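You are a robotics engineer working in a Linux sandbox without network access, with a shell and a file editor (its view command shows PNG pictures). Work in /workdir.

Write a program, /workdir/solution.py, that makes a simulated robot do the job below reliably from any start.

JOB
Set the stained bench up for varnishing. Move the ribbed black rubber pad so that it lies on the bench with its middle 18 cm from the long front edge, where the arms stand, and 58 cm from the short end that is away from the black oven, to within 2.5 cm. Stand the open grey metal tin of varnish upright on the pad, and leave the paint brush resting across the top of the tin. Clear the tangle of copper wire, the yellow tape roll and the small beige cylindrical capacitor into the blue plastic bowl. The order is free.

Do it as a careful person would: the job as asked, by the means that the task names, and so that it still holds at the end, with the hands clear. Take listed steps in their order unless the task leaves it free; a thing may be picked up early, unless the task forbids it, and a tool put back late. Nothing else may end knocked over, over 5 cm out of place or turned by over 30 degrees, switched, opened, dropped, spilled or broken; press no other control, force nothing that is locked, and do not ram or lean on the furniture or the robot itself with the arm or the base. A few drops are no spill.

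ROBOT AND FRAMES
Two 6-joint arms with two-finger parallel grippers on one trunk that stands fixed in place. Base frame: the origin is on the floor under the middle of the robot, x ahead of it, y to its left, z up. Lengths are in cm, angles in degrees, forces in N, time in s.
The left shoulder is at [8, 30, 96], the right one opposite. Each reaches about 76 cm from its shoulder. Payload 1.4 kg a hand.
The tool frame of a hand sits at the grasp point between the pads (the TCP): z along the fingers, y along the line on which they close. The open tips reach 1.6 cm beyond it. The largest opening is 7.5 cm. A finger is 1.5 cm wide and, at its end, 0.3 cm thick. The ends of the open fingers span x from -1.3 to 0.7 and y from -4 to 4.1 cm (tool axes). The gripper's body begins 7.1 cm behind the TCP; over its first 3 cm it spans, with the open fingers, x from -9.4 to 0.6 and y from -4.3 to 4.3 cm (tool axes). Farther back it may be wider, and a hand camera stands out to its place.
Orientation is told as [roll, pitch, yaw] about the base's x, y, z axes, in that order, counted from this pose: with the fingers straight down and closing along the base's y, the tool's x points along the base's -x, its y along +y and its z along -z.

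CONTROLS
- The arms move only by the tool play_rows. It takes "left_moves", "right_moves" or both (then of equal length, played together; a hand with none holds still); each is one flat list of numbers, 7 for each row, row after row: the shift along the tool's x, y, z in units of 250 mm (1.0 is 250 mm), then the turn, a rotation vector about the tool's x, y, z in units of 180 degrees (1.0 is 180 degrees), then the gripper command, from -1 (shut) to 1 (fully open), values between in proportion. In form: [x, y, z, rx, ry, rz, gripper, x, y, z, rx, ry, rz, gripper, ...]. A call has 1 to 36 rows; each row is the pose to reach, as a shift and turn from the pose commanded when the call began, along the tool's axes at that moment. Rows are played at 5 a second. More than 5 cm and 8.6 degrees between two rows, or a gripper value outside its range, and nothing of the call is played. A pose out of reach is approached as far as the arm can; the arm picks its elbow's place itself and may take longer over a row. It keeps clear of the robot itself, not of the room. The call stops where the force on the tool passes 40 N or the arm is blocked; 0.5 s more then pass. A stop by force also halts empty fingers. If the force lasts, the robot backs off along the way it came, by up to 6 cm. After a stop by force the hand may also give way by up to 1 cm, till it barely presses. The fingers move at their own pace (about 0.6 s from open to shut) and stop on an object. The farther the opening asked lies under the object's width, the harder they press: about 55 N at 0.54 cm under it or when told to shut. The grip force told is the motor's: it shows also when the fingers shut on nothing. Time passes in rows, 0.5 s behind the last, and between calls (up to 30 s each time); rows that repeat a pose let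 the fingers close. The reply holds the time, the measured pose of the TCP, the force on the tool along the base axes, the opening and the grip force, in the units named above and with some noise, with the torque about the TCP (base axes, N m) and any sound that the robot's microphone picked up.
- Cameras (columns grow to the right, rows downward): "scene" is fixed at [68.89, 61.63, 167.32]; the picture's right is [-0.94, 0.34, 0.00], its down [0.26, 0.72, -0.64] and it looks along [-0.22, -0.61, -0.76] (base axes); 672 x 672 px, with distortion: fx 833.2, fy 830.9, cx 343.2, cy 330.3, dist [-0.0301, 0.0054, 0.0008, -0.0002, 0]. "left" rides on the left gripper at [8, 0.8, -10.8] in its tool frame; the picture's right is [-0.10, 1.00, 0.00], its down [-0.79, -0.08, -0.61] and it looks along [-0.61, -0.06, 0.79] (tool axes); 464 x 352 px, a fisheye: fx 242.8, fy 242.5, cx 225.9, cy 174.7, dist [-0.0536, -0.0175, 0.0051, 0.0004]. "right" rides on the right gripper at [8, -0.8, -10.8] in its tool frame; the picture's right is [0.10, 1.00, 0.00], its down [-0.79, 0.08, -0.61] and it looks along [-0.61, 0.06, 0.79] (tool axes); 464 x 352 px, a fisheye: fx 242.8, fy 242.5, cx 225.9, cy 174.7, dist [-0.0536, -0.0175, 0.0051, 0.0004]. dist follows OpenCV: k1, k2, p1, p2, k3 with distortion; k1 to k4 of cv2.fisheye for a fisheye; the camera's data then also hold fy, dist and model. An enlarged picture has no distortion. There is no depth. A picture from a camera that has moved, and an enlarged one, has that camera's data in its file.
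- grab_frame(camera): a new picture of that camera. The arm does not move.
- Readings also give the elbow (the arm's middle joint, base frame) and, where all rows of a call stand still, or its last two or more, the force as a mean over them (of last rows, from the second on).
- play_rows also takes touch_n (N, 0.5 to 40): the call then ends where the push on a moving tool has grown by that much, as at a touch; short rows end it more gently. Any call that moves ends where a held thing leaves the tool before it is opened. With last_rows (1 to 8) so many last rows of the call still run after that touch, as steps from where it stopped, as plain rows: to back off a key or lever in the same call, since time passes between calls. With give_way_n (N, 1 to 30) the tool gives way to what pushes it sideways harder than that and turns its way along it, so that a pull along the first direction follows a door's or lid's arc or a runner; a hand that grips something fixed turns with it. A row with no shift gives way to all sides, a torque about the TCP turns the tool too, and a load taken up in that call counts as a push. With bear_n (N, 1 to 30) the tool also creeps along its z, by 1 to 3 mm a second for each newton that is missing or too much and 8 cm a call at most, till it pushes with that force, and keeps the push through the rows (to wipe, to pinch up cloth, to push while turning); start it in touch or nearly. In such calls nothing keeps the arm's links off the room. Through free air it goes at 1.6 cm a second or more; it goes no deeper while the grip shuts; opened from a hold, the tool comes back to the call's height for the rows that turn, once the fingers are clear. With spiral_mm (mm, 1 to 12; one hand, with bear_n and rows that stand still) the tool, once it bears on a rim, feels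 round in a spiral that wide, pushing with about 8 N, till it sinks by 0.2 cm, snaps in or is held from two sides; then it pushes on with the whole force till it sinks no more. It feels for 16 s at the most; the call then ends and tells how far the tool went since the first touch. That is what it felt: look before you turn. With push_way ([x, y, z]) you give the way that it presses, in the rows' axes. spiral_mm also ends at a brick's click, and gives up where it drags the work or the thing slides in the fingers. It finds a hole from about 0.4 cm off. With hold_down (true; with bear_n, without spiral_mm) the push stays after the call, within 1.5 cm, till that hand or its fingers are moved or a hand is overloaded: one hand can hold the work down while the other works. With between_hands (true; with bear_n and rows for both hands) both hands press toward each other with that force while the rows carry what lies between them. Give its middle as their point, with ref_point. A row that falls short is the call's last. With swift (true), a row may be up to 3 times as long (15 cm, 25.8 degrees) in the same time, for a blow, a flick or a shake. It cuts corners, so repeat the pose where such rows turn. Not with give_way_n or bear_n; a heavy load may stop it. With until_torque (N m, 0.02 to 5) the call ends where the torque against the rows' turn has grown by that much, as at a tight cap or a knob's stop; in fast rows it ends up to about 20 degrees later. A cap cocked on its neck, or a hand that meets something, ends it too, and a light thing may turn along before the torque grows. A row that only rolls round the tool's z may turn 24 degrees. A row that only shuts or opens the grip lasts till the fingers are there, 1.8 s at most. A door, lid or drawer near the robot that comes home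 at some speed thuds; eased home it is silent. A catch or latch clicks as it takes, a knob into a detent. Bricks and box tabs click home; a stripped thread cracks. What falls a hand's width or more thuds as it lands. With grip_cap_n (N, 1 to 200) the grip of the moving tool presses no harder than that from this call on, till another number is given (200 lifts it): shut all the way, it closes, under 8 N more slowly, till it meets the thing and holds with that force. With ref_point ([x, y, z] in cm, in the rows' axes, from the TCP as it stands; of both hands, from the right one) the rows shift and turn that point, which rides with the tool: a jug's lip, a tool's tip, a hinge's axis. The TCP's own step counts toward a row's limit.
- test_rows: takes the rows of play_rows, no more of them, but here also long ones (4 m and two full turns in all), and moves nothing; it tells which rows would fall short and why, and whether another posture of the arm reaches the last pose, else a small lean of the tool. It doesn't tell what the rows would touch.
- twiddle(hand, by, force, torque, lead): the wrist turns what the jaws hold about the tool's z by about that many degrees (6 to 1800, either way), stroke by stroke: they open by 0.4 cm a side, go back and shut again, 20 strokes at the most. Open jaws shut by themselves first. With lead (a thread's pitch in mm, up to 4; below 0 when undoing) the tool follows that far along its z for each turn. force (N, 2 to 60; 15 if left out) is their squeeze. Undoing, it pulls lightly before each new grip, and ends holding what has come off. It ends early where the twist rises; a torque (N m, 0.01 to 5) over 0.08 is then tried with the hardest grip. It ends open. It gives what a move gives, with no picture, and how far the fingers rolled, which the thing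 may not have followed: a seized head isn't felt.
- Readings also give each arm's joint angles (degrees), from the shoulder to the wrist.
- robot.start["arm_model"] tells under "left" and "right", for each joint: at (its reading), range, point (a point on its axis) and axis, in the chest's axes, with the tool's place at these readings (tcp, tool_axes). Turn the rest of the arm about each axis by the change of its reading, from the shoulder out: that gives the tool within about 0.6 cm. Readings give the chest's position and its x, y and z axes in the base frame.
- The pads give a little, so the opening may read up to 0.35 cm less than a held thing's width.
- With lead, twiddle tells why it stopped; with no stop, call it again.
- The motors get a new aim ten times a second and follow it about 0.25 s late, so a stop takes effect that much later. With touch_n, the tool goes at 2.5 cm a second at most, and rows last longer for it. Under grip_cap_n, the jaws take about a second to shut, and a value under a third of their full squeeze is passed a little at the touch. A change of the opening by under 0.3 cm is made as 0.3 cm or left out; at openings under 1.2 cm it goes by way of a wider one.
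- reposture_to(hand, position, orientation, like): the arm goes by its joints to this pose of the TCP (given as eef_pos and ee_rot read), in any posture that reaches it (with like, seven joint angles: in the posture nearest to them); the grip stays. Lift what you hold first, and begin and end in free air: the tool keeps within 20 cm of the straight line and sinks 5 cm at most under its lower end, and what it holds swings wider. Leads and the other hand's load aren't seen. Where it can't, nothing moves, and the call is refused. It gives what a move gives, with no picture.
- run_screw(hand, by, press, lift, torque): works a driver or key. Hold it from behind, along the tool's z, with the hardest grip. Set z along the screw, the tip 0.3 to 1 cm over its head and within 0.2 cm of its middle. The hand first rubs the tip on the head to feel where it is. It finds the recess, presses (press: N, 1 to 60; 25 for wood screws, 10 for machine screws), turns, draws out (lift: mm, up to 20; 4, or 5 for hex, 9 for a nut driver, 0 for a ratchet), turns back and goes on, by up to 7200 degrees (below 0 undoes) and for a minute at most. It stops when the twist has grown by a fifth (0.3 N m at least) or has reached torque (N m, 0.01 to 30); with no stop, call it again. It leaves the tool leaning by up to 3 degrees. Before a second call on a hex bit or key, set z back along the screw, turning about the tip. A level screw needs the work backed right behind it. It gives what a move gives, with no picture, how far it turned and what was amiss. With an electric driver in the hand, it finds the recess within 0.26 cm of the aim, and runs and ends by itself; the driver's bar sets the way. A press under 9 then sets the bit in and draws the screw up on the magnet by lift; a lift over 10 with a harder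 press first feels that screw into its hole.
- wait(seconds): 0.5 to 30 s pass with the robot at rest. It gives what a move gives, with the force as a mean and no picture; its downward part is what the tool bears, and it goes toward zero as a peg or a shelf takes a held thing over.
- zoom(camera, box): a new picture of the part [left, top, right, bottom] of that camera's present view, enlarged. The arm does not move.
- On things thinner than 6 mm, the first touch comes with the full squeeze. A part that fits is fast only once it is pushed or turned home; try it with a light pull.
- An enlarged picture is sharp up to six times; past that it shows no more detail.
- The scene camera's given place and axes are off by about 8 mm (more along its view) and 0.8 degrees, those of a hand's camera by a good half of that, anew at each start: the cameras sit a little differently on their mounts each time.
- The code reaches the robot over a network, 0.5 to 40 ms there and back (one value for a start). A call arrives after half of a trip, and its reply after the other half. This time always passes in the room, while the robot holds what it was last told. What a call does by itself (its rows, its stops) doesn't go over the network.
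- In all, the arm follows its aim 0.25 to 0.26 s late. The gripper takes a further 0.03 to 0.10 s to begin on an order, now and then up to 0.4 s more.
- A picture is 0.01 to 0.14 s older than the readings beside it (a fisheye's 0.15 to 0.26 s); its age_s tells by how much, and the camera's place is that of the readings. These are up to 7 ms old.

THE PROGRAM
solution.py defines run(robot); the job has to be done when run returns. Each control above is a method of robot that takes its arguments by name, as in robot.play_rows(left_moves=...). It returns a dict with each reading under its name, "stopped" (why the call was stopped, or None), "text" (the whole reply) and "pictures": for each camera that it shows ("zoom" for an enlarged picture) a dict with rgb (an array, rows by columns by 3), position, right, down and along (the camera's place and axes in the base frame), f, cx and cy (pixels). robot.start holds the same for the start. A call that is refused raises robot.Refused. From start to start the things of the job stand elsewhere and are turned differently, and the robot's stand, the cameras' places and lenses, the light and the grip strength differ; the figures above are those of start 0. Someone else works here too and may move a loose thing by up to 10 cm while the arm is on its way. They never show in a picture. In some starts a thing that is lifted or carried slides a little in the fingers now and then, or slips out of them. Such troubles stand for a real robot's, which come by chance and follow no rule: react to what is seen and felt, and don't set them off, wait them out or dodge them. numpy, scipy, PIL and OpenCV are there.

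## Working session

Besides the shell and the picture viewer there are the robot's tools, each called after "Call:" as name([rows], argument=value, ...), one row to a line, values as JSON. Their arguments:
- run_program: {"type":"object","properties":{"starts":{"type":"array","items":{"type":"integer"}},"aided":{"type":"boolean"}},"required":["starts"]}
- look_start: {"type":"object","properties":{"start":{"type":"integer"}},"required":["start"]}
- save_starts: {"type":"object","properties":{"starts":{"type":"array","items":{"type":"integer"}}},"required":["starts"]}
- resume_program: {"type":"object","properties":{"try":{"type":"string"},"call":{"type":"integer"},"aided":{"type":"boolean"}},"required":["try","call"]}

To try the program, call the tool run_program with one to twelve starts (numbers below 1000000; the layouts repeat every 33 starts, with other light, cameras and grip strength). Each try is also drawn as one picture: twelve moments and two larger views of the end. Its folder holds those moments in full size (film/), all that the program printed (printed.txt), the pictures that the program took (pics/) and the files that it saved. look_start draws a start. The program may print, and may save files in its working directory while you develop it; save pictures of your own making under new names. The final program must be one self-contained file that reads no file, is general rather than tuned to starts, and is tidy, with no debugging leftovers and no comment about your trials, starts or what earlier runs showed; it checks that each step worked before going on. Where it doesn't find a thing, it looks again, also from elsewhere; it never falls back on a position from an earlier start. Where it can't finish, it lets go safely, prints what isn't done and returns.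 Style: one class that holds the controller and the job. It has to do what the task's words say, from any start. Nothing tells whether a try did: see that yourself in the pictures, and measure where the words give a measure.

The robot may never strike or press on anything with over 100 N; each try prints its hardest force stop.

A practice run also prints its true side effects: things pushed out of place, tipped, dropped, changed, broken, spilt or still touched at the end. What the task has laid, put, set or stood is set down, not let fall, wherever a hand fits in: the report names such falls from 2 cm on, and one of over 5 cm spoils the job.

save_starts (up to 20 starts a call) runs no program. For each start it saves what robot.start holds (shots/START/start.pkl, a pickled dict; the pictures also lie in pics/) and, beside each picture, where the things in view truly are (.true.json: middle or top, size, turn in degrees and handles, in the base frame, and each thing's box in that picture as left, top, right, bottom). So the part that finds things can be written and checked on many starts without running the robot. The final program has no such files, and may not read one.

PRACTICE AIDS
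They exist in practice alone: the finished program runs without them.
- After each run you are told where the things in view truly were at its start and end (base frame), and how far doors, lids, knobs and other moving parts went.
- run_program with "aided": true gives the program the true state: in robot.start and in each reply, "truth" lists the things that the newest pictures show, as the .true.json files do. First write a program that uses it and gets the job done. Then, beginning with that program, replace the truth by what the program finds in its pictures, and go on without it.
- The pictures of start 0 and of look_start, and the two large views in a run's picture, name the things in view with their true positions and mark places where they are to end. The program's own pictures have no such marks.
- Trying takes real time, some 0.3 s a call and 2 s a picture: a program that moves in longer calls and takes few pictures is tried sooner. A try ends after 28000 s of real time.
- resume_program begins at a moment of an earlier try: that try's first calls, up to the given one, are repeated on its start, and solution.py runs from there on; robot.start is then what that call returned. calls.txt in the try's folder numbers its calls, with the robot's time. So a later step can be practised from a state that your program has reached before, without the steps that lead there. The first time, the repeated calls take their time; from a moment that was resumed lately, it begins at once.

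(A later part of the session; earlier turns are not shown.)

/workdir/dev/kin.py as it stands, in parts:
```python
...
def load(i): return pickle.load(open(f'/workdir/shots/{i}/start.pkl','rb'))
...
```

Call:
run_program(starts=[0], aided=true)

```text
start 0: the program ran to its end; ended at 36 s after 58 calls; force stops 0; side effects: none; picture: runs/003_start0/film.png
truly, at the start (base frame, cm): copper wire wad middle [58.5, -9.6, 90.5], turned 38.0 degrees; canopy blue top [49.1, -25.1, 90.4], turned 18.0 degrees; yellow tape roll middle [60.9, -4.0, 90.9], turned -175.0 degrees; spent capacitor middle [39.6, 11.0, 92.7], turned 137.0 degrees; rubber pad middle [60.4, 2.6, 90.7], turned 180.0 degrees; varnishing bench top top [67.3, -15.0, 90.0], turned -90.0 degrees; varnish tin middle [63.2, 15.8, 93.7], turned 151.0 degrees; paint brush middle [46.8, 26.0, 90.8], turned 78.0 degrees; blue fan canopy middle [49.1, -25.1, 94.0], turned 18.0 degrees; cotton rag middle [51.7, 45.2, 90.1], its own corners [[63.0, 36.3, 90.1], [60.8, 55.9, 90.1], [41.1, 53.8, 90.1], [43.3, 34.2, 90.1]], 100% lying open; left varnishing bench drawer middle [54.6, 17.9, 77.8], slid to 0.0 (shut 0.0, open 41.5); right varnishing bench drawer middle [54.6, -47.9, 77.8], slid to 0.0 (shut 0.0, open 41.5); drying oven door middle [53.8, -57.1, 114.4], turned to -0.0 degrees (shut 0.0, open 88.0)
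truly, at the end (base frame, cm): copper wire wad middle [58.5, -9.6, 90.5], turned 38.0 degrees; canopy blue top [49.1, -25.1, 90.4], turned 18.0 degrees; yellow tape roll middle [60.9, -4.0, 90.9], turned -175.0 degrees; spent capacitor middle [39.6, 11.0, 92.7], turned 137.0 degrees; rubber pad middle [60.4, 2.6, 90.7], turned 180.0 degrees; varnishing bench top top [67.3, -15.0, 90.0], turned -90.0 degrees; varnish tin middle [63.2, 15.8, 93.7], turned 151.0 degrees; paint brush middle [46.8, 26.0, 90.8], turned 78.0 degrees; blue fan canopy middle [49.1, -25.1, 94.0], turned 18.0 degrees; cotton rag middle [51.7, 45.2, 90.1], its own corners [[63.0, 36.3, 90.1], [60.8, 55.9, 90.1], [41.1, 53.8, 90.1], [43.3, 34.2, 90.1]], 100% lying open; drying oven door middle [53.8, -57.1, 114.4], turned to -0.0 degrees (shut 0.0, open 88.0)
truly, parts that move: left varnishing bench drawer slides from 0 (shut) to 415 (open) mm: 0 at the start, 0 to 0 on the way, 0 at the end; right varnishing bench drawer slides from 0 (shut) to 415 (open) mm: 0 at the start, 0 to 0 on the way, 0 at the end; drying oven door turns from 0 (shut) to 88 (open) degrees: -0 at the start, -0 to -0 on the way, -0 at the end
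 position: [-0.01, 0.01, 96.01]
chest axes: [[1.0, 0.0, 0.0], [0.0, 1.0, 0.0], [0.0, 0.0, 1.0]]
right [15, -52, 112] -> [29.48, -30.85, 103.39] [-0.4, -0.4, -1.8] [1.3, -0.4, 0.8] None
grab_frame 2.6 ['stopped', 'taken', 'truth', 'pictures'] ['scene'] 
 taken
zoom 2.15 ['stopped', '2.95 times; it has an f, cx and cy of its own', 'truth', 'pictures'] ['zoom'] 
 2.95 times; it has an f, cx and cy of its own
zoom 2.17 ['stopped', '2.97 times; it has an f, cx and cy of its own', 'truth', 'pictures'] ['zoom'] 
 2.97 times; it has an f, cx and cy of its own
left [32, 40, 112] -> [29.19, 30.83, 103.5] [-0.3, -0.5, 2.1] [0.9, -0.9, -0.1] None
left [45, 30, 115] -> [29.26, 30.82, 103.58] [-0.3, -0.7, 2.1] [-2.7, -0.6, -2.3] None
left [45, 10, 115] -> [29.38, 30.6, 103.66] [-0.2, -1.0, 2.0] [-1.4, 0.7, -2.1] None
left [55, 10, 115] -> [30.93, 29.53, 104.2] [-0.3, -2.5, 0.6] [-1.1, 1.7, 0.2] None
left [62, 10, 112] -> [47.73, 19.21, 108.42] [-2.3, -24.2, -9.1] [-9.5, 3.0, -7.9] None
left [50, 10, 105] -> [48.38, 16.92, 107.62] [-6.3, -23.5, -0.8] [-10.8, 3.6, -8.0] None
left [50, 10, 105] -> [48.74, 15.43, 107.1] [-1.7, -24.6, -15.0] [-1.0, 0.4, -1.3] None
left [50, 10, 105] -> [48.84, 10.33, 103.47] [15.6, -0.2, -114.2] [7.9, -4.5, 3.8] None
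left [45, 15, 102] -> [48.75, 10.7, 104.09] [16.5, -3.4, -98.4] [-6.3, 3.4, -5.1] None
left [32, 40, 112] -> [45.92, 15.16, 104.54] [13.3, -4.5, -80.5] [2.7, -2.1, 1.1] None
left [15, 52, 112] -> [37.54, 25.1, 106.73] [9.3, -6.3, -42.7] [3.0, -0.9, 1.6] None
right [32, -40, 112] -> [29.38, -30.96, 103.4] [-0.4, -0.2, -2.0] [0.6, 0.7, -1.5] None
right [45, -30, 115] -> [29.43, -30.93, 103.44] [-0.4, -0.3, -2.0] [-1.1, 0.4, -1.7] None
right [45, -10, 115] -> [29.63, -30.77, 103.61] [-0.4, -0.9, -1.9] [-3.3, 0.0, -3.2] None
right [55, -10, 115] -> [30.97, -29.62, 104.04] [-0.1, -2.2, -0.3] [-3.8, -0.5, -3.6] None
right [62, -10, 112] -> [48.41, -18.94, 108.56] [2.4, -25.0, 9.6] [2.3, 0.9, 1.3] None
right [50, -10, 105] -> [48.73, -15.95, 107.49] [-3.8, -24.5, 28.3] [-6.0, -1.6, -4.9] None
right [50, -10, 105] -> [49.18, -15.08, 106.94] [-0.3, -24.9, 20.0] [-7.9, -2.4, -6.4] None
right [50, -10, 105] -> [48.94, -10.36, 103.71] [15.9, -0.3, -66.0] [4.7, 0.8, 1.1] None
right [45, -15, 102] -> [48.52, -10.85, 104.07] [16.0, -3.1, -49.9] [-7.7, -2.1, -5.1] None
right [32, -40, 112] -> [46.78, -14.17, 104.37] [13.8, -2.9, -46.4] [7.4, 2.1, 2.9] None
right [15, -52, 112] -> [37.51, -24.88, 106.62] [9.6, -1.5, -51.5] [3.1, -0.6, 2.4] None
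```

```bash
cd /workdir; ls runs/003_start0; cat runs/003_start0/printed.txt | head -60 | cut -c1-400; head -8 runs/003_start0/calls.txt | cut -c1-300; python3 -c "
import pickle
for n,k,r in pickle.load(open('runs/003_start0/log.pkl','rb')):
    if n=='play_rows': print(r['text'].split('left_eef')[0].replace('\n',' '), r['text'].split('chest axes')[1][60:])
" | head -12
```

```text
calls.txt
film
film.png
log.pkl
pics
printed.txt
solution.py
/workdir/runs/003_start0 True 3.13.15 (main, Aug  5 2026, 12:25:43) [GCC 15.3.0] ['Refused', 'start']
play_rows 2.88 ['stopped', 't', 'left_eef_pos', 'left_ee_rot', 'left_ft_force', 'left_ft_torque', 'left_gripper_width', 'left_grasp_force', 'left_joint angles', 'left_elbow', 'left hand out of reach, approached as far as the arm can', 'right_eef_pos', 'right_ee_rot', 'right_ft_force', 'right_ft_torque', 'right_gripper_width', 'right_grasp_force', 'right_joint angles', 'right_elbow', "left joints a
 t: 1.8
left_eef_pos: [29.43, 29.97, 103.2]
left_ee_rot: [-0.3, -0.1, -0.3]
left_ft_force: [-2.7, 0.1, -3.7]
left_ft_torque: [-0.01, -0.07, -0.01]
left_gripper_width: 7.5
left_grasp_force: 0.1
left_joint angles: [-0.1, 2.2, 0.0, 90.4, 87.3, 89.7, -0.4]
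left_elbow: [9.0, 29.99, 122.4]
left hand out of reach, approached as far as the arm can: row 6 (row 6: joint 4 at its end (1 is at the shoulder); short by 1.1 cm and 0.0 degrees)
right_eef_pos: [30.7, -30.29, 88.46]
right_ee_rot: [-0.5, -0.4, 0.0]
right_ft_force: [0.1, 0.1, 0.1]
right_ft_torque: [0.04, 0.02, 0.01]
right_gripper_width: 7.5
right_grasp_force: 0.2
right_joint angles: [-0.3, 7.9, 0.0, 118.3, 53.4, 90.5, -0.3]
right_elbow: [11.62, -29.99, 122.11]
left joints allow a turn about the tool's z of: [100.0, -100.0]
chest position: [-0.01, 0.01, 96.01]
chest axes: [[1.0, 0.0, 0.0], [0.0, 1.0, 0.0], [0.0, 0.0, 1.0]]
left [29, 30, 110] -> [29.43, 29.97, 103.2] [-0.3, -0.1, -0.3] [-2.7, 0.1, -3.7] None
play_rows 2.44 ['stopped', 't', 'left_eef_pos', 'left_ee_rot', 'left_ft_force', 'left_ft_torque', 'left_gripper_width', 'left_grasp_force', 'left_joint angles', 'left_elbow', 'right_eef_pos', 'right_ee_rot', 'right_ft_force', 'right_ft_torque', 'right_gripper_width', 'right_grasp_force', 'right_joint angles', 'right_elbow', 'right hand out of reach, approached as far as the arm can', "right joints
 t: 3.5
left_eef_pos: [29.4, 29.98, 103.22]
left_ee_rot: [-0.3, 0.0, -0.3]
left_ft_force: [-1.1, -0.1, -2.0]
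left_ft_torque: [0.0, -0.07, 0.03]
left_gripper_width: 7.5
left_grasp_force: 0.0
left_joint angles: [-0.1, 2.2, 0.0, 90.4, 87.4, 89.7, -0.4]
left_elbow: [9.0, 29.99, 122.4]
right_eef_pos: [29.59, -30.2, 103.19]
right_ee_rot: [-0.4, 0.2, 0.0]
right_ft_force: [-2.2, 0.3, -2.9]
right_ft_torque: [-0.02, -0.06, 0.0]
right_gripper_width: 7.5
right_grasp_force: 0.1
right_joint angles: [-0.2, 2.8, 0.0, 89.9, 87.4, 90.4, -0.2]
right_elbow: [9.31, -29.99, 122.41]
right hand out of reach, approached as far as the arm can: row 6 (row 6: joint 4 at its end (1 is at the shoulder); short by 1.2 cm and 0.0 degrees)
right joints allow a turn about the tool's z of: [100.0, -100.0]
chest position: [-0.01, 0.01, 96.01]
chest axes: [[1.0, 0.0, 0.0], [0.0, 1.0, 0.0], [0.0, 0.0, 1.0]]
right [29, -30, 110] -> [29.59, -30.2, 103.19] [-0.4, 0.2, 0.0] [-2.2, 0.3, -2.9] None
play_rows 1.33 ['stopped', 't', 'left_eef_pos', 'left_ee_rot', 'left_ft_force', 'left_ft_torque', 'left_gripper_width', 'left_grasp_force', 'left_joint angles', 'left_elbow', 'left hand out of reach, approached as far as the arm can', 'right_eef_pos', 'right_ee_rot', 'right_ft_force', 'right_ft_torque', 'right_gripper_width', 'right_grasp_force', 'right_joint angles', 'right_elbow', "left joints a
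 t: 4.2
left_eef_pos: [29.25, 30.55, 103.5]
left_ee_rot: [-0.2, -0.6, 1.4]
left_ft_force: [3.6, 0.5, 1.3]
left_ft_torque: [-0.01, -0.03, -0.04]
left_gripper_width: 7.5
left_grasp_force: 0.0
left_joint angles: [-1.5, 1.5, 0.0, 90.4, 87.5, 89.8, -0.1]
left_elbow: [8.69, 30.1, 122.4]
left hand out of reach, approached as far as the arm can: row 1 (row 1: joint 4 at its end (1 is at the shoulder); short by 1.7 cm and 4.0 degrees)
right_eef_pos: [29.6, -30.2, 103.19]
right_ee_rot: [-0.4, 0.1, 0.0]
1 1.8 s play_rows
2 3.5 s play_rows
3 4.2 s play_rows
4 4.9 s play_rows
5 4.9 s grab_frame
6 4.9 s zoom
7 4.9 s zoom
8 4.9 s zoom
t: 1.8  
t: 3.5  
t: 4.2  
t: 4.9  
t: 5.8  
t: 6.5  
t: 7.2  
t: 8.0  
t: 9.9  
t: 10.9  
t: 12.0  
t: 16.4  
```

```bash
cd /workdir; python3 -c "
import pickle,cv2,numpy as np
L=pickle.load(open('runs/003_start0/log.pkl','rb'))
print([list(r.get('pictures',{})) for n,k,r in L if n=='play_rows'][:3])
Z=[r['pictures']['zoom'] for n,k,r in L if n=='zoom']
print({a:(b.shape if a=='rgb' else b) for a,b in Z[4].items()})
H=[r['pictures'][k['camera']]['rgb'] for n,k,r in L if n=='grab_frame' and k['camera']!='scene']
top=np.hstack([Z[4]['rgb'],Z[5]['rgb']])
b=np.vstack([np.hstack([H[i] for i in (1,4,7)]),np.hstack([H[i] for i in (15,18,21)])])
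top=cv2.copyMakeBorder(top,0,0,0,b.shape[1]-top.shape[1],0) if b.shape[1]>top.shape[1] else top
cv2.imwrite('dev/a.png',np.vstack([top,b])[:,:,::-1])
"
```

```text
[[], [], []]
{'position': array([ 68.89,  61.63, 167.32]), 'right': array([-0.9397,  0.342 ,  0.    ]), 'down': array([ 0.2615,  0.7185, -0.6445]), 'along': array([-0.2204, -0.6056, -0.7646]), 'f': 2490.0, 'cx': 357.5, 'cy': 318.9, 'age_s': 0.112, 'rgb': (672, 672, 3)}
```

View /workdir/dev/a.png

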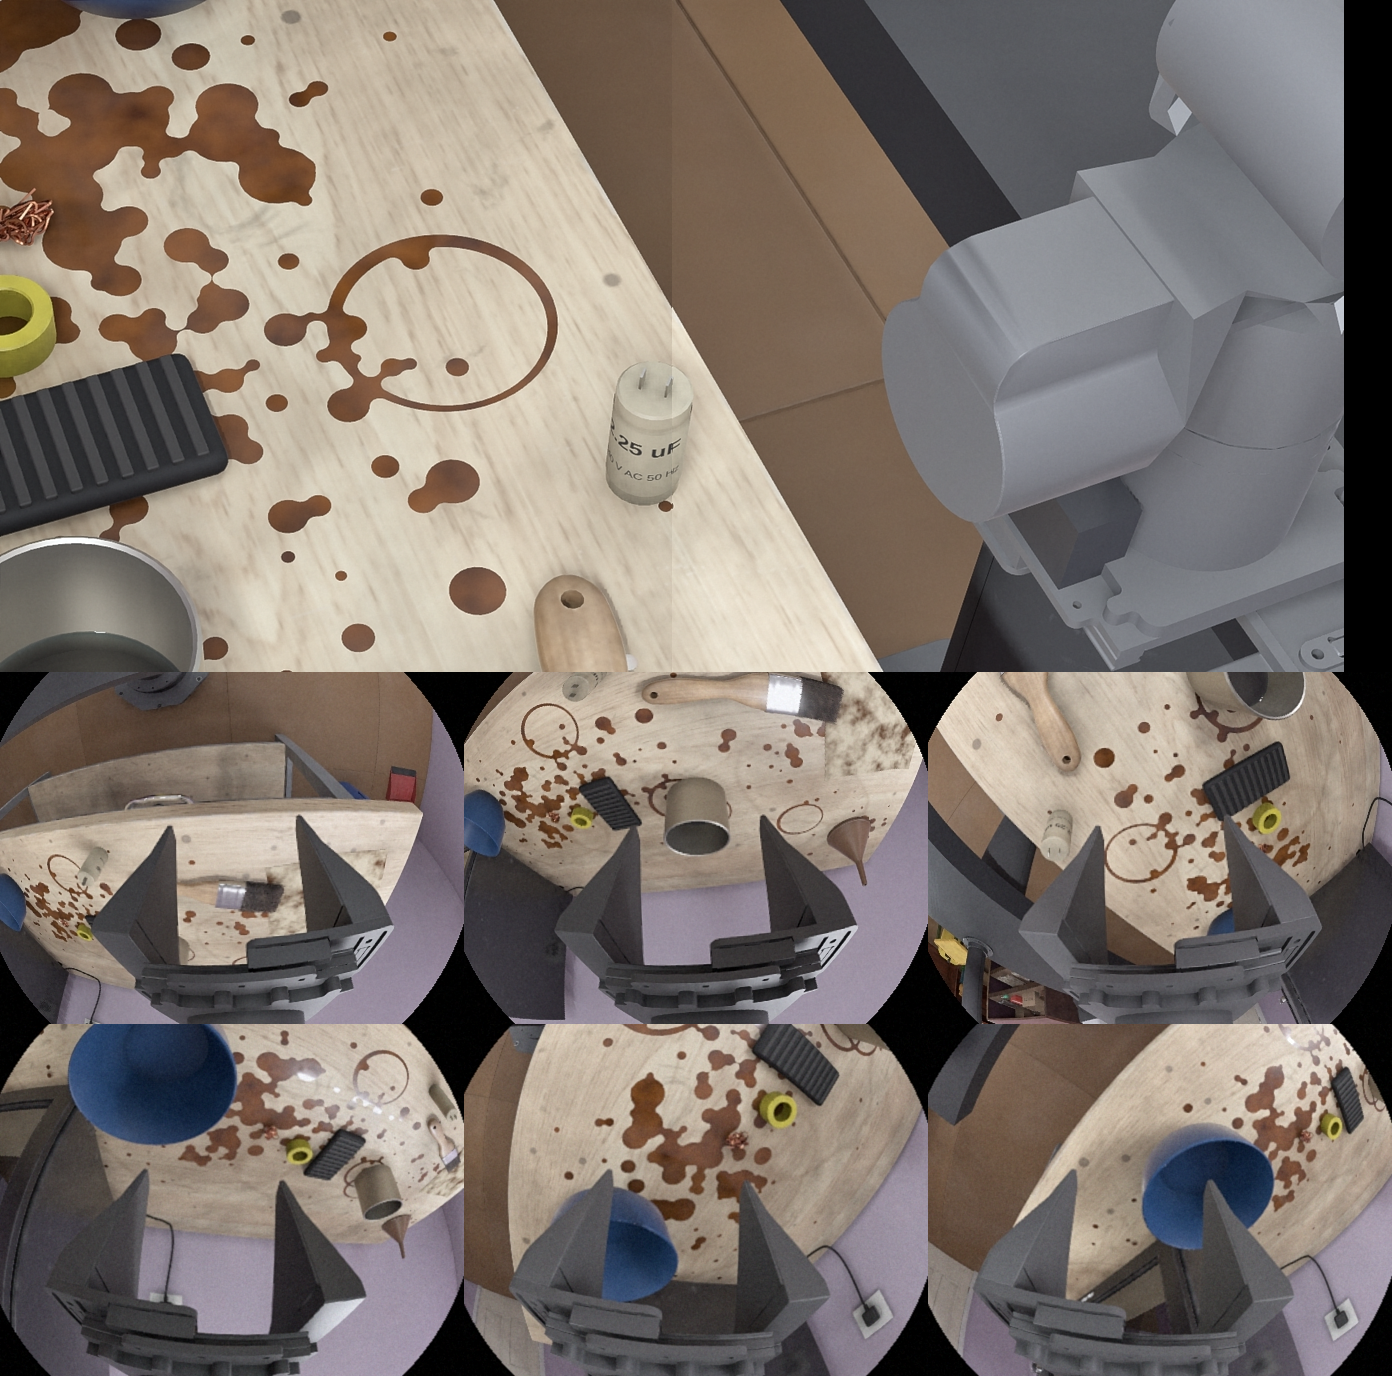

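```bash
cd /workdir; cat > dev/core.py <<'E'
import numpy as np, cv2, pickle, time
from scipy.spatial.transform import Rotation as Rot
DOWN=np.diag([-1.,1,-1])
def R_of(rpy): return Rot.from_euler('xyz',rpy,degrees=True).as_matrix()@DOWN
def rotv(v): return Rot.from_rotvec(v).as_matrix()
def logm(R): return Rot.from_matrix(R).as_rotvec()
def spin(axis,a):
    a=np.asarray(a,float);c,s=np.cos(a),np.sin(a);R=np.zeros(a.shape+(3,3));i,j=(axis+1)%3,(axis+2)%3
    R[...,axis,axis]=1;R[...,i,i]=R[...,j,j]=c;R[...,j,i]=s;R[...,i,j]=-s
    return R
L1,L2,L3,C4=26.4,25.23,7.36,np.radians(13.76)
WR=np.array([4.44,0,16.67])
LO=np.radians([-145,-88,2,-88,-88,-118]);HI=np.radians([145,118,175,88,88,118])
BASE={'left':np.array([6,30,96.]),'right':np.array([6,-30,96.])}
def fk(side,q):
    q=np.asarray(q);az,a,b,c,t,r=np.moveaxis(q,-1,0)
    ang=np.stack([a,a+b-C4,a+b+c],-1);L=np.array([L1,L2,L3])
    rr=2+np.cumsum(L*np.sin(ang),-1);zz=np.cumsum(L*np.cos(ang),-1)
    J=BASE[side]+np.stack([rr*np.cos(az)[...,None],rr*np.sin(az)[...,None],zz],-1)
    R=spin(2,az)@spin(1,a+b+c)@spin(0,t)@spin(2,r)
    return J[...,2,:]+R@WR,R,J
def ik(side,p,R):
    W=p-R@WR-BASE[side];az=np.arctan2(W[...,1],W[...,0])
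    M=spin(2,-az)@R
    t=-np.arcsin(np.clip(M[...,1,2],-1,1));s=np.arctan2(M[...,0,2],M[...,2,2]);s=np.where(s<-np.pi/4,s+2*np.pi,s);r=np.arctan2(M[...,1,0],M[...,1,1])
    x=np.hypot(W[...,0],W[...,1])-2-L3*np.sin(s);z=W[...,2]-L3*np.cos(s)
    c=(x*x+z*z-L1*L1-L2*L2)/(2*L1*L2);b=np.arccos(np.clip(c,-1,1))
    a=np.arctan2(x,z)-np.arctan2(L2*np.sin(b),L1+L2*np.cos(b))
    q=np.stack([az,a,b+C4,s-a-b-C4,t,r],-1)
    m=np.minimum(q-LO,HI-q).min(-1)
    return q,np.where(np.abs(c)<1,m,-1)
def ori(az,pitch,yaw=0,lean=0): return spin(2,np.radians(az))@spin(1,np.radians(180-pitch))@spin(0,np.radians(lean))@spin(2,np.radians(yaw))
class Ex:
    def __init__(s,robot): s.robot=robot;s.log=[];s.st=robot.start;s.g={'left':1,'right':1}
    def call(s,n,**k):
        r=getattr(s.robot,n)(**k);s.log.append((n,k,r))
        if 'left_eef_pos' in r: s.st=r
        for x in r:
            if 'out of reach' in x: print('   !',r[x])
        return r
    def pose(s,side): return np.array(s.st[side+'_eef_pos']),R_of(s.st[side+'_ee_rot'])
    def play(s,side,P,Rs,hold=1,**k):
        p0,R0=s.pose(side)
        rows=[np.r_[R0.T@(p-p0)/25,logm(R0.T@R)/np.pi,s.g[side]] for p,R in zip(P,Rs)];rows+=rows[-1:]*hold
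        return s.call('play_rows',**{side+'_moves':np.ravel(rows).tolist()},**k)
    def goq(s,side,q):
        q0,_=ik(side,*s.pose(side));n=1
        while True:
            P,Rs,_=fk(side,q0+np.linspace(0,1,n+1)[:,None]*(q-q0))
            if np.linalg.norm(np.diff(P,axis=0),axis=1).max()<4.5 and np.degrees(np.linalg.norm(logm(Rs[:-1].transpose(0,2,1)@Rs[1:]),axis=1)).max()<8: break
            n+=1
        if n>22: s.goq(side,(q+q0)/2);return s.goq(side,q)
        r=s.play(side,P[1:],Rs[1:]);p,R=s.pose(side)
        print(side,np.degrees(q).round(),P[-1].round(1),'err',(p-P[-1]).round(2),np.degrees(logm(R@Rs[-1].T)).round(1),r[side+'_ft_force'],r['stopped'])
    def go(s,side,p,R):
        q,m=ik(side,np.array(p,float),R)
        if m<0.03: print('unreach',p,np.degrees(q).round());return False
        s.goq(side,q);return True
    def line(s,side,p,R=None,step=2,**k):
        p0,R0=s.pose(side);R=R0 if R is None else R;w=logm(R0.T@R)
        n=int(max(np.linalg.norm(p-p0)/step,np.degrees(np.linalg.norm(w))/6))+1;t=np.arange(1,n+1)[:,None]/n
        return s.play(side,p0+t*(p-p0),R0@rotv(t*w),**k)
    def save(s): pickle.dump(s.log,open('log.pkl','wb'))
E
cat > dev/t2.py <<'E'
from core import *
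L=pickle.load(open('/workdir/runs/003_start0/log.pkl','rb'))
for n,k,r in L:
    if n=='play_rows':
        side='left' if 'left_moves' in k else 'right'
        q,m=ik(side,np.array(r[side+'_eef_pos']),R_of(r[side+'_ee_rot']))
        p,R,J=fk(side,q)
        print(side,np.degrees(q).round(1),r[side+'_joint angles'],(p-r[side+'_eef_pos']).round(2))
E
cd dev; python3 t2.py | sed -n '1,2p;9,12p;21,24p'
cat > ../solution.py <<'E'
import sys; sys.path.insert(0,'/workdir/dev')
from core import *
def run(robot):
    e=Ex(robot)
    for side,sg in (('left',1),('right',-1)):
        p,R=e.pose(side)
        if p[2]<100: e.line(side,np.array([p[0]-1,p[1],102.]))
        e.goq(side,np.radians([70*sg,-15,90,70,0,0]))
    e.call('grab_frame',camera='scene')
    for y in (0,224,448):
        for x in (0,224,448): e.call('zoom',camera='scene',box=[x,y,x+224,y+224])
    T={t['name']:t for t in robot.start['truth']} if isinstance(robot.start['truth'],list) else None
    rng=np.random.default_rng(0)
    for side,sg in (('left',1),('right',-1)):
        e.goq(side,np.radians([0,10,80,70,0,0]))
        n=0
        while n<18:
            p=np.array([rng.uniform(40,68),rng.uniform(-15,15) if sg<0 else rng.uniform(-5,40),rng.uniform(106,118)])
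            az=np.degrees(np.arctan2(p[1]-30*sg,p[0]-6))
            R=ori(az,rng.uniform(0,40),rng.uniform(-100,100),rng.uniform(-25,25))
            q,m=ik(side,p,R)
            if m<0.1 or q[2]<0.7 or (R@[-.61,0,.79])[2]>-0.55 or (p+R@[8,0,-11])[2]<108: continue
            e.goq(side,q);e.call('grab_frame',camera=side);n+=1
        if sg>0:
            e.go(side,[48,15,105],ori(-20,20))
            for ax in range(3):
                p0=e.pose(side)[0]
                out=[]
                for d in [.2,.2,.2,.2,.2,-.2,-.2,-.2,-.2,-.2,-.2,-.2,.5,.5]:
                    e.line(side,e.pose(side)[0]+np.eye(3)[ax]*d,hold=0);out.append(e.pose(side)[0][ax]-p0[ax])
                print(ax,np.round(out,2))
        e.goq(side,np.radians([0,10,80,70,0,0]))
        e.goq(side,np.radians([70*sg,-15,90,70,0,0]))
    e.save()
E
```

```text
left [ 0.1  2.3 90.3 87.2  0.3  0.4] [-0.1, 2.2, 0.0, 90.4, 87.3, 89.7, -0.4] [-0.  0.  0.]
right [-0.2  2.9 89.8 87.5  0.4 -0.2] [-0.2, 2.8, 0.0, 89.9, 87.4, 90.4, -0.2] [-0.  0. -0.]
left [-13.9  32.5  38.   85.3   0.3  -4.4] [13.9, 32.4, 0.0, 38.1, 85.2, 89.7, 4.4] [-0.  0. -0.]
left [-15.7  35.2  35.6  84.9   0.2 -13.6] [15.7, 35.1, 0.0, 35.9, 84.8, 89.7, 13.7] [ 0. -0.  0.]
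left [-18.4  37.5  33.   84.8   0.3  -3.1] [18.4, 37.2, 0.0, 33.7, 84.5, 89.8, 3.2] [0. 0. 0.]
left [-30.6  35.9  46.4  82.2  -1.5  83.8] [30.5, 35.9, 0.0, 46.4, 82.2, 91.6, -83.9] [0. 0. 0.]
right [19.  37.3 32.3 85.6 -0.1 -8.5] [19.0, 37.2, 0.0, 32.5, 85.5, 90.0, -8.4] [-0. -0.  0.]
right [19.1 39.3 30.3 85.5 -0.1 -0.8] [19.1, 39.0, 0.0, 30.9, 85.2, 90.0, -0.8] [0. 0. 0.]
right [18.8 35.7 46.2 82.3 -1.1 84.9] [18.8, 35.6, 0.0, 46.3, 82.1, 88.9, 84.9] [ 0. -0.  0.]
right [18.1 39.1 39.  85.9 -3.2 68. ] [18.1, 39.1, 0.0, 39.1, 85.8, 86.9, 68.0] [ 0. -0.  0.]
```

Call:
run_program(starts=[1], aided=true)

```text
start 1: the program ran to its end; ended at 183 s after 140 calls; force stops 0; side effects: none; picture: runs/004_start1/film.png
truly, at the start (base frame, cm): copper wire wad middle [39.7, -29.7, 90.5], turned -122.0 degrees; canopy blue top [62.8, -27.5, 90.4], turned 74.0 degrees; yellow tape roll middle [40.4, -9.4, 90.9], turned -36.0 degrees; spent capacitor middle [43.1, 13.4, 92.7], turned 106.0 degrees; rubber pad middle [53.2, -3.4, 90.7], turned 180.0 degrees; varnishing bench top top [62.3, -20.0, 90.0], turned -90.0 degrees; varnish tin middle [65.5, 14.2, 93.7], turned 129.0 degrees; paint brush middle [52.6, 23.6, 90.9], turned -82.0 degrees; cotton rag middle [46.7, 40.2, 90.1], its own corners [[58.0, 31.3, 90.1], [55.8, 50.9, 90.1], [36.1, 48.8, 90.1], [38.3, 29.2, 90.1]], 100% lying open; drying oven door middle [48.8, -62.1, 114.4], turned to -0.0 degrees (shut 0.0, open 88.0); left varnishing bench drawer middle [49.6, 12.9, 77.8], slid to 0.0 (shut 0.0, open 41.5); right varnishing bench drawer middle [49.6, -52.9, 77.8], slid to 0.0 (shut 0.0, open 41.5)
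truly, at the end (base frame, cm): copper wire wad middle [39.7, -29.7, 90.5], turned -122.0 degrees; yellow tape roll middle [40.4, -9.4, 90.9], turned -36.0 degrees; spent capacitor middle [43.1, 13.4, 92.7], turned 106.0 degrees; rubber pad middle [53.2, -3.4, 90.7], turned 180.0 degrees; varnishing bench top top [62.3, -20.0, 90.0], turned -90.0 degrees; varnish tin middle [65.5, 14.2, 93.7], turned 129.0 degrees; paint brush middle [52.6, 23.6, 90.9], turned -82.0 degrees; drying oven door middle [48.8, -62.1, 114.4], turned to -0.0 degrees (shut 0.0, open 88.0); cotton rag middle [46.7, 40.2, 90.1], its own corners [[58.0, 31.3, 90.1], [55.8, 50.9, 90.1], [36.1, 48.8, 90.1], [38.3, 29.2, 90.1]], 100% lying open
truly, parts that move: drying oven door turns from 0 (shut) to 88 (open) degrees: -0 at the start, -0 to -0 on the way, -0 at the end; left varnishing bench drawer slides from 0 (shut) to 415 (open) mm: 0 at the start, 0 to 0 on the way, 0 at the end; right varnishing bench drawer slides from 0 (shut) to 415 (open) mm: 0 at the start, 0 to 0 on the way, 0 at the end
9.  68.  -2. -79.] [ 49.5 -14.4 112. ] err [ 0.27 -0.27 -0.38] [-0.7  0.1  0.1] [0.3, 0.8, -1.9] None
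right [ 34.  24.  61.  68.  28. -70.] [ 49.3 -14.9 110.1] err [-0.23 -0.12  0.86] [ 0.9 -1.1  0. ] [1.4, 0.0, 2.4] None
right [ 45.  13.  76.  52.   6. -77.] [ 42.8  -1.5 109.7] err [-0.09 -0.22 -0.69] [-1.2  0.9 -0.8] [1.1, 1.8, 0.4] None
right [ 37.  26.  47.  82.  28. -48.] [ 45.7 -13.8 112.8] err [-0.11  0.39  0.37] [ 0.8 -0.5  1.3] [-2.5, -2.2, -4.0] None
right [ 15.  25.  46.  80. -34.  74.] [ 43.6  -6.5 116.9] err [ 0.47 -0.22 -0.53] [-0.8  0.1 -0.5] [2.1, -0.3, 1.9] None
right [26. 25. 49. 78. -9. -5.] [ 43.   -9.2 109.3] err [-0.12  0.02  0.69] [ 1.1  0.  -0.4] [-0.1, -0.2, -0.5] None
right [ 38.  25.  51.  77.  16. -83.] [ 47.   -9.1 111.3] err [-0.08  0.13  0.27] [ 0.5 -0.5  0.1] [-1.7, -1.4, -0.3] None
right [21. 18. 67. 71. -3. 49.] [ 42.7 -11.3 106.4] err [ 0.26  0.03 -0.69] [-1.5  0.6  0.6] [4.4, 2.4, 3.8] None
right [ 23.  33.  45.  78. -16.  35.] [ 45.   -6.  107.1] err [-0.12 -0.2   0.56] [ 0.5 -0.5 -1.2] [-5.4, -2.3, -3.3] None
right [23. 17. 57. 75. -0. 86.] [ 44.5  -8.9 113.2] err [ 0.39  0.19 -0.35] [0.  0.2 1.1] [7.6, 2.4, 6.0] None
right [ 30.  28.  61.  61. -31.  84.] [ 41.6   4.8 108.6] err [-0.27 -0.47  0.84] [ 0.1 -0.4 -0.5] [-1.1, -0.4, 1.1] None
right [ 17.   9.  86.  57. -20.  77.] [ 41.6  -8.5 106.7] err [ 0.4   0.51 -0.88] [ 0.2  0.6 -0.1] [2.8, 0.4, 1.5] None
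right [ 29.  30.  55.  58.  11. -78.] [ 55.3 -11.2 107.8] err [-0.68 -0.31  0.45] [-0.1 -0.  -0. ] [-4.1, -3.6, -3.1] None
right [ 46.  32.  44.  71. -10. -90.] [ 43.    5.7 109.5] err [ 0.47 -0.28  0.07] [ 0.1 -0.3 -0.4] [-4.1, -4.0, -3.7] None
right [ 28.  24.  51.  75. -13. -17.] [ 42.8  -7.5 109.5] err [ 0.17  0.81 -0.73] [-0.6 -0.2  1. ] [4.3, 2.6, 1.8] None
right [ 11.  16.  57.  79. -16.  57.] [ 42.9 -14.3 113. ] err [-0.07 -0.26 -0.03] [-0.1  0.5 -0.1] [5.5, 1.6, 3.0] None
right [ 26.  15.  66.  66.  -1. -17.] [ 43.6 -12.4 108.4] err [-0.27 -0.15  0.23] [ 0.6  0.3 -0.6] [1.5, -0.8, 1.4] None
right [ 42.  14.  76.  53.  13. -92.] [ 46.4  -4.9 109.9] err [-0.13  0.03  0.41] [ 0.5 -0.3  0.1] [4.6, 2.4, 4.5] None
right [ 37.  31.  55.  59.  18. -77.] [ 52.5  -6.6 108.4] err [0.03 0.05 0.07] [-0.4 -0.3  0.8] [-4.3, -3.2, -2.5] None
right [ 0. 10. 80. 70.  0.  0.] [ 41.1 -30.  103.9] err [ 0.11  0.09 -0.44] [-0.5  0.1 -0.2] [1.1, 0.2, -0.9] None
right [-70. -15.  90.  70.   0.   0.] [ 15.4 -55.8 111.4] err [-0.26 -0.01  0.  ] [ 0.3  0.1 -1. ] [1.2, -0.6, -0.3] None
```

```bash
cd /workdir; grep -E "^[012] " -A0 runs/004_start1/printed.txt; grep -c '!' runs/004_start1/printed.txt; cat > dev/vis.py <<'E'
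import numpy as np, cv2
from scipy.optimize import least_squares
from core import rotv,logm
H=90.0
def view(p):
    R=np.array([p['right'],p['down'],p['along']],float);u,_,vt=np.linalg.svd(R)
    return dict(rgb=np.asarray(p['rgb']),C=np.array(p['position'],float),R=u@vt,f=np.array([p['f'],p.get('fy',p['f'])]),c=np.array([p['cx'],p['cy']]),dist=p.get('dist'),model=p.get('model'))
def project(v,X):
    c=(X-v['C'])@v['R'].T;x,y,z=c[...,0],c[...,1],c[...,2]
    if v['model']=='fisheye':
        r=np.hypot(x,y)+1e-9;t=np.arctan2(r,z);t=np.minimum(t,1.35);t2=t*t;k=v['dist']
        s=t*(1+t2*(k[0]+t2*(k[1]+t2*(k[2]+t2*k[3]))))/r;x,y=x*s,y*s
    else:
        z=np.maximum(z,1e-3);x,y=x/z,y/z
        if v['model']=='radial':
            k=v['dist'];r2=np.minimum(x*x+y*y,1.5);s=1+r2*(k[0]+r2*(k[1]+r2*k[4]))
            x,y=x*s+2*k[2]*x*y+k[3]*(r2+2*x*x),y*s+k[2]*(r2+2*y*y)+2*k[3]*x*y
    return np.stack([x,y],-1)*v['f']+v['c']
def rays(v,uv):
    "camera-frame unit rays"
    uv=np.asarray(uv,float);K=np.array([[v['f'][0],0,v['c'][0]],[0,v['f'][1],v['c'][1]],[0,0,1]]);f=uv.reshape(-1,1,2)
    if v['model']=='fisheye': n=cv2.fisheye.undistortPoints(f,K,v['dist'])
    else: n=cv2.undistortPoints(f,K,v['dist'])
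    n=np.c_[n[:,0],np.ones(len(n))];return (n/np.linalg.norm(n,axis=1)[:,None]).reshape(uv.shape[:-1]+(3,))
def hit(v,d,z=H):
    d=d@v['R'];return v['C']+d*((z-v['C'][2])/d[...,2])[...,None]
def ground(v,uv,z=H): return hit(v,rays(v,uv),z)
def ortho(v,box,res,z=H,img=None,mask=None):
    xs=np.arange(box[0],box[2],res);ys=np.arange(box[1],box[3],res)
    X=np.stack(list(np.meshgrid(xs,ys))+[np.full((len(ys),len(xs)),z)],-1)
    uv=project(v,X).astype(np.float32);img=v['rgb'] if img is None else img
    out=cv2.remap(img,uv,None,cv2.INTER_LINEAR)
    m=np.ones(img.shape[:2],np.uint8) if mask is None else mask
    return out,cv2.remap(m,uv,None,cv2.INTER_NEAREST)>0
def moved(v,x):
    return dict(v,C=v['C']+x[:3],R=v['R']@rotv(x[3:6]).T)
E
cat > dev/t3.py <<'E'
from core import *;from vis import *
L=pickle.load(open('/workdir/runs/004_start1/log.pkl','rb'))
Z=[view(r['pictures']['zoom']) for n,k,r in L if n=='zoom']
box=(20,-60,100,65);res=0.1
M=None
for z in Z:
    o,m=ortho(z,box,res)
    M=o if M is None else np.where(m[...,None],o,M)
hs=[(k['camera'],view(r['pictures'][k['camera']])) for n,k,r in L if n=='grab_frame' and k['camera']!='scene']
print(len(hs))
cv2.imwrite('a.png',cv2.resize(np.hstack([M]+[ortho(hs[i][1],box,res)[0] for i in (1,22)]),None,fx=.7,fy=.7)[:,:,::-1])
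for s in ('left','right'):
    A=np.array([v['rgb'] for c,v in hs if c==s]).astype(float)
    cv2.imwrite(f'mean_{s}.png',A.mean(0)[:,:,::-1])
E
cd dev; python3 t3.py
```

```text
0 [ 0.03  0.1   0.15  0.38  0.61  0.56  0.54  0.44  0.29  0.14 -0.07 -0.24
--
1 [ 0.18  0.37  0.44  0.66  0.88  0.76  0.71  0.66  0.43  0.23 -0.02 -0.3
--
2 [ 0.09  0.55  0.84  1.29  1.44  1.43  1.17  0.74  0.5   0.19 -0.02 -0.29
0
36[ WARN:0@1.568] global loadsave.cpp:1063 imwrite_ Unsupported depth image for selected encoder is fallbacked to CV_8U.
```

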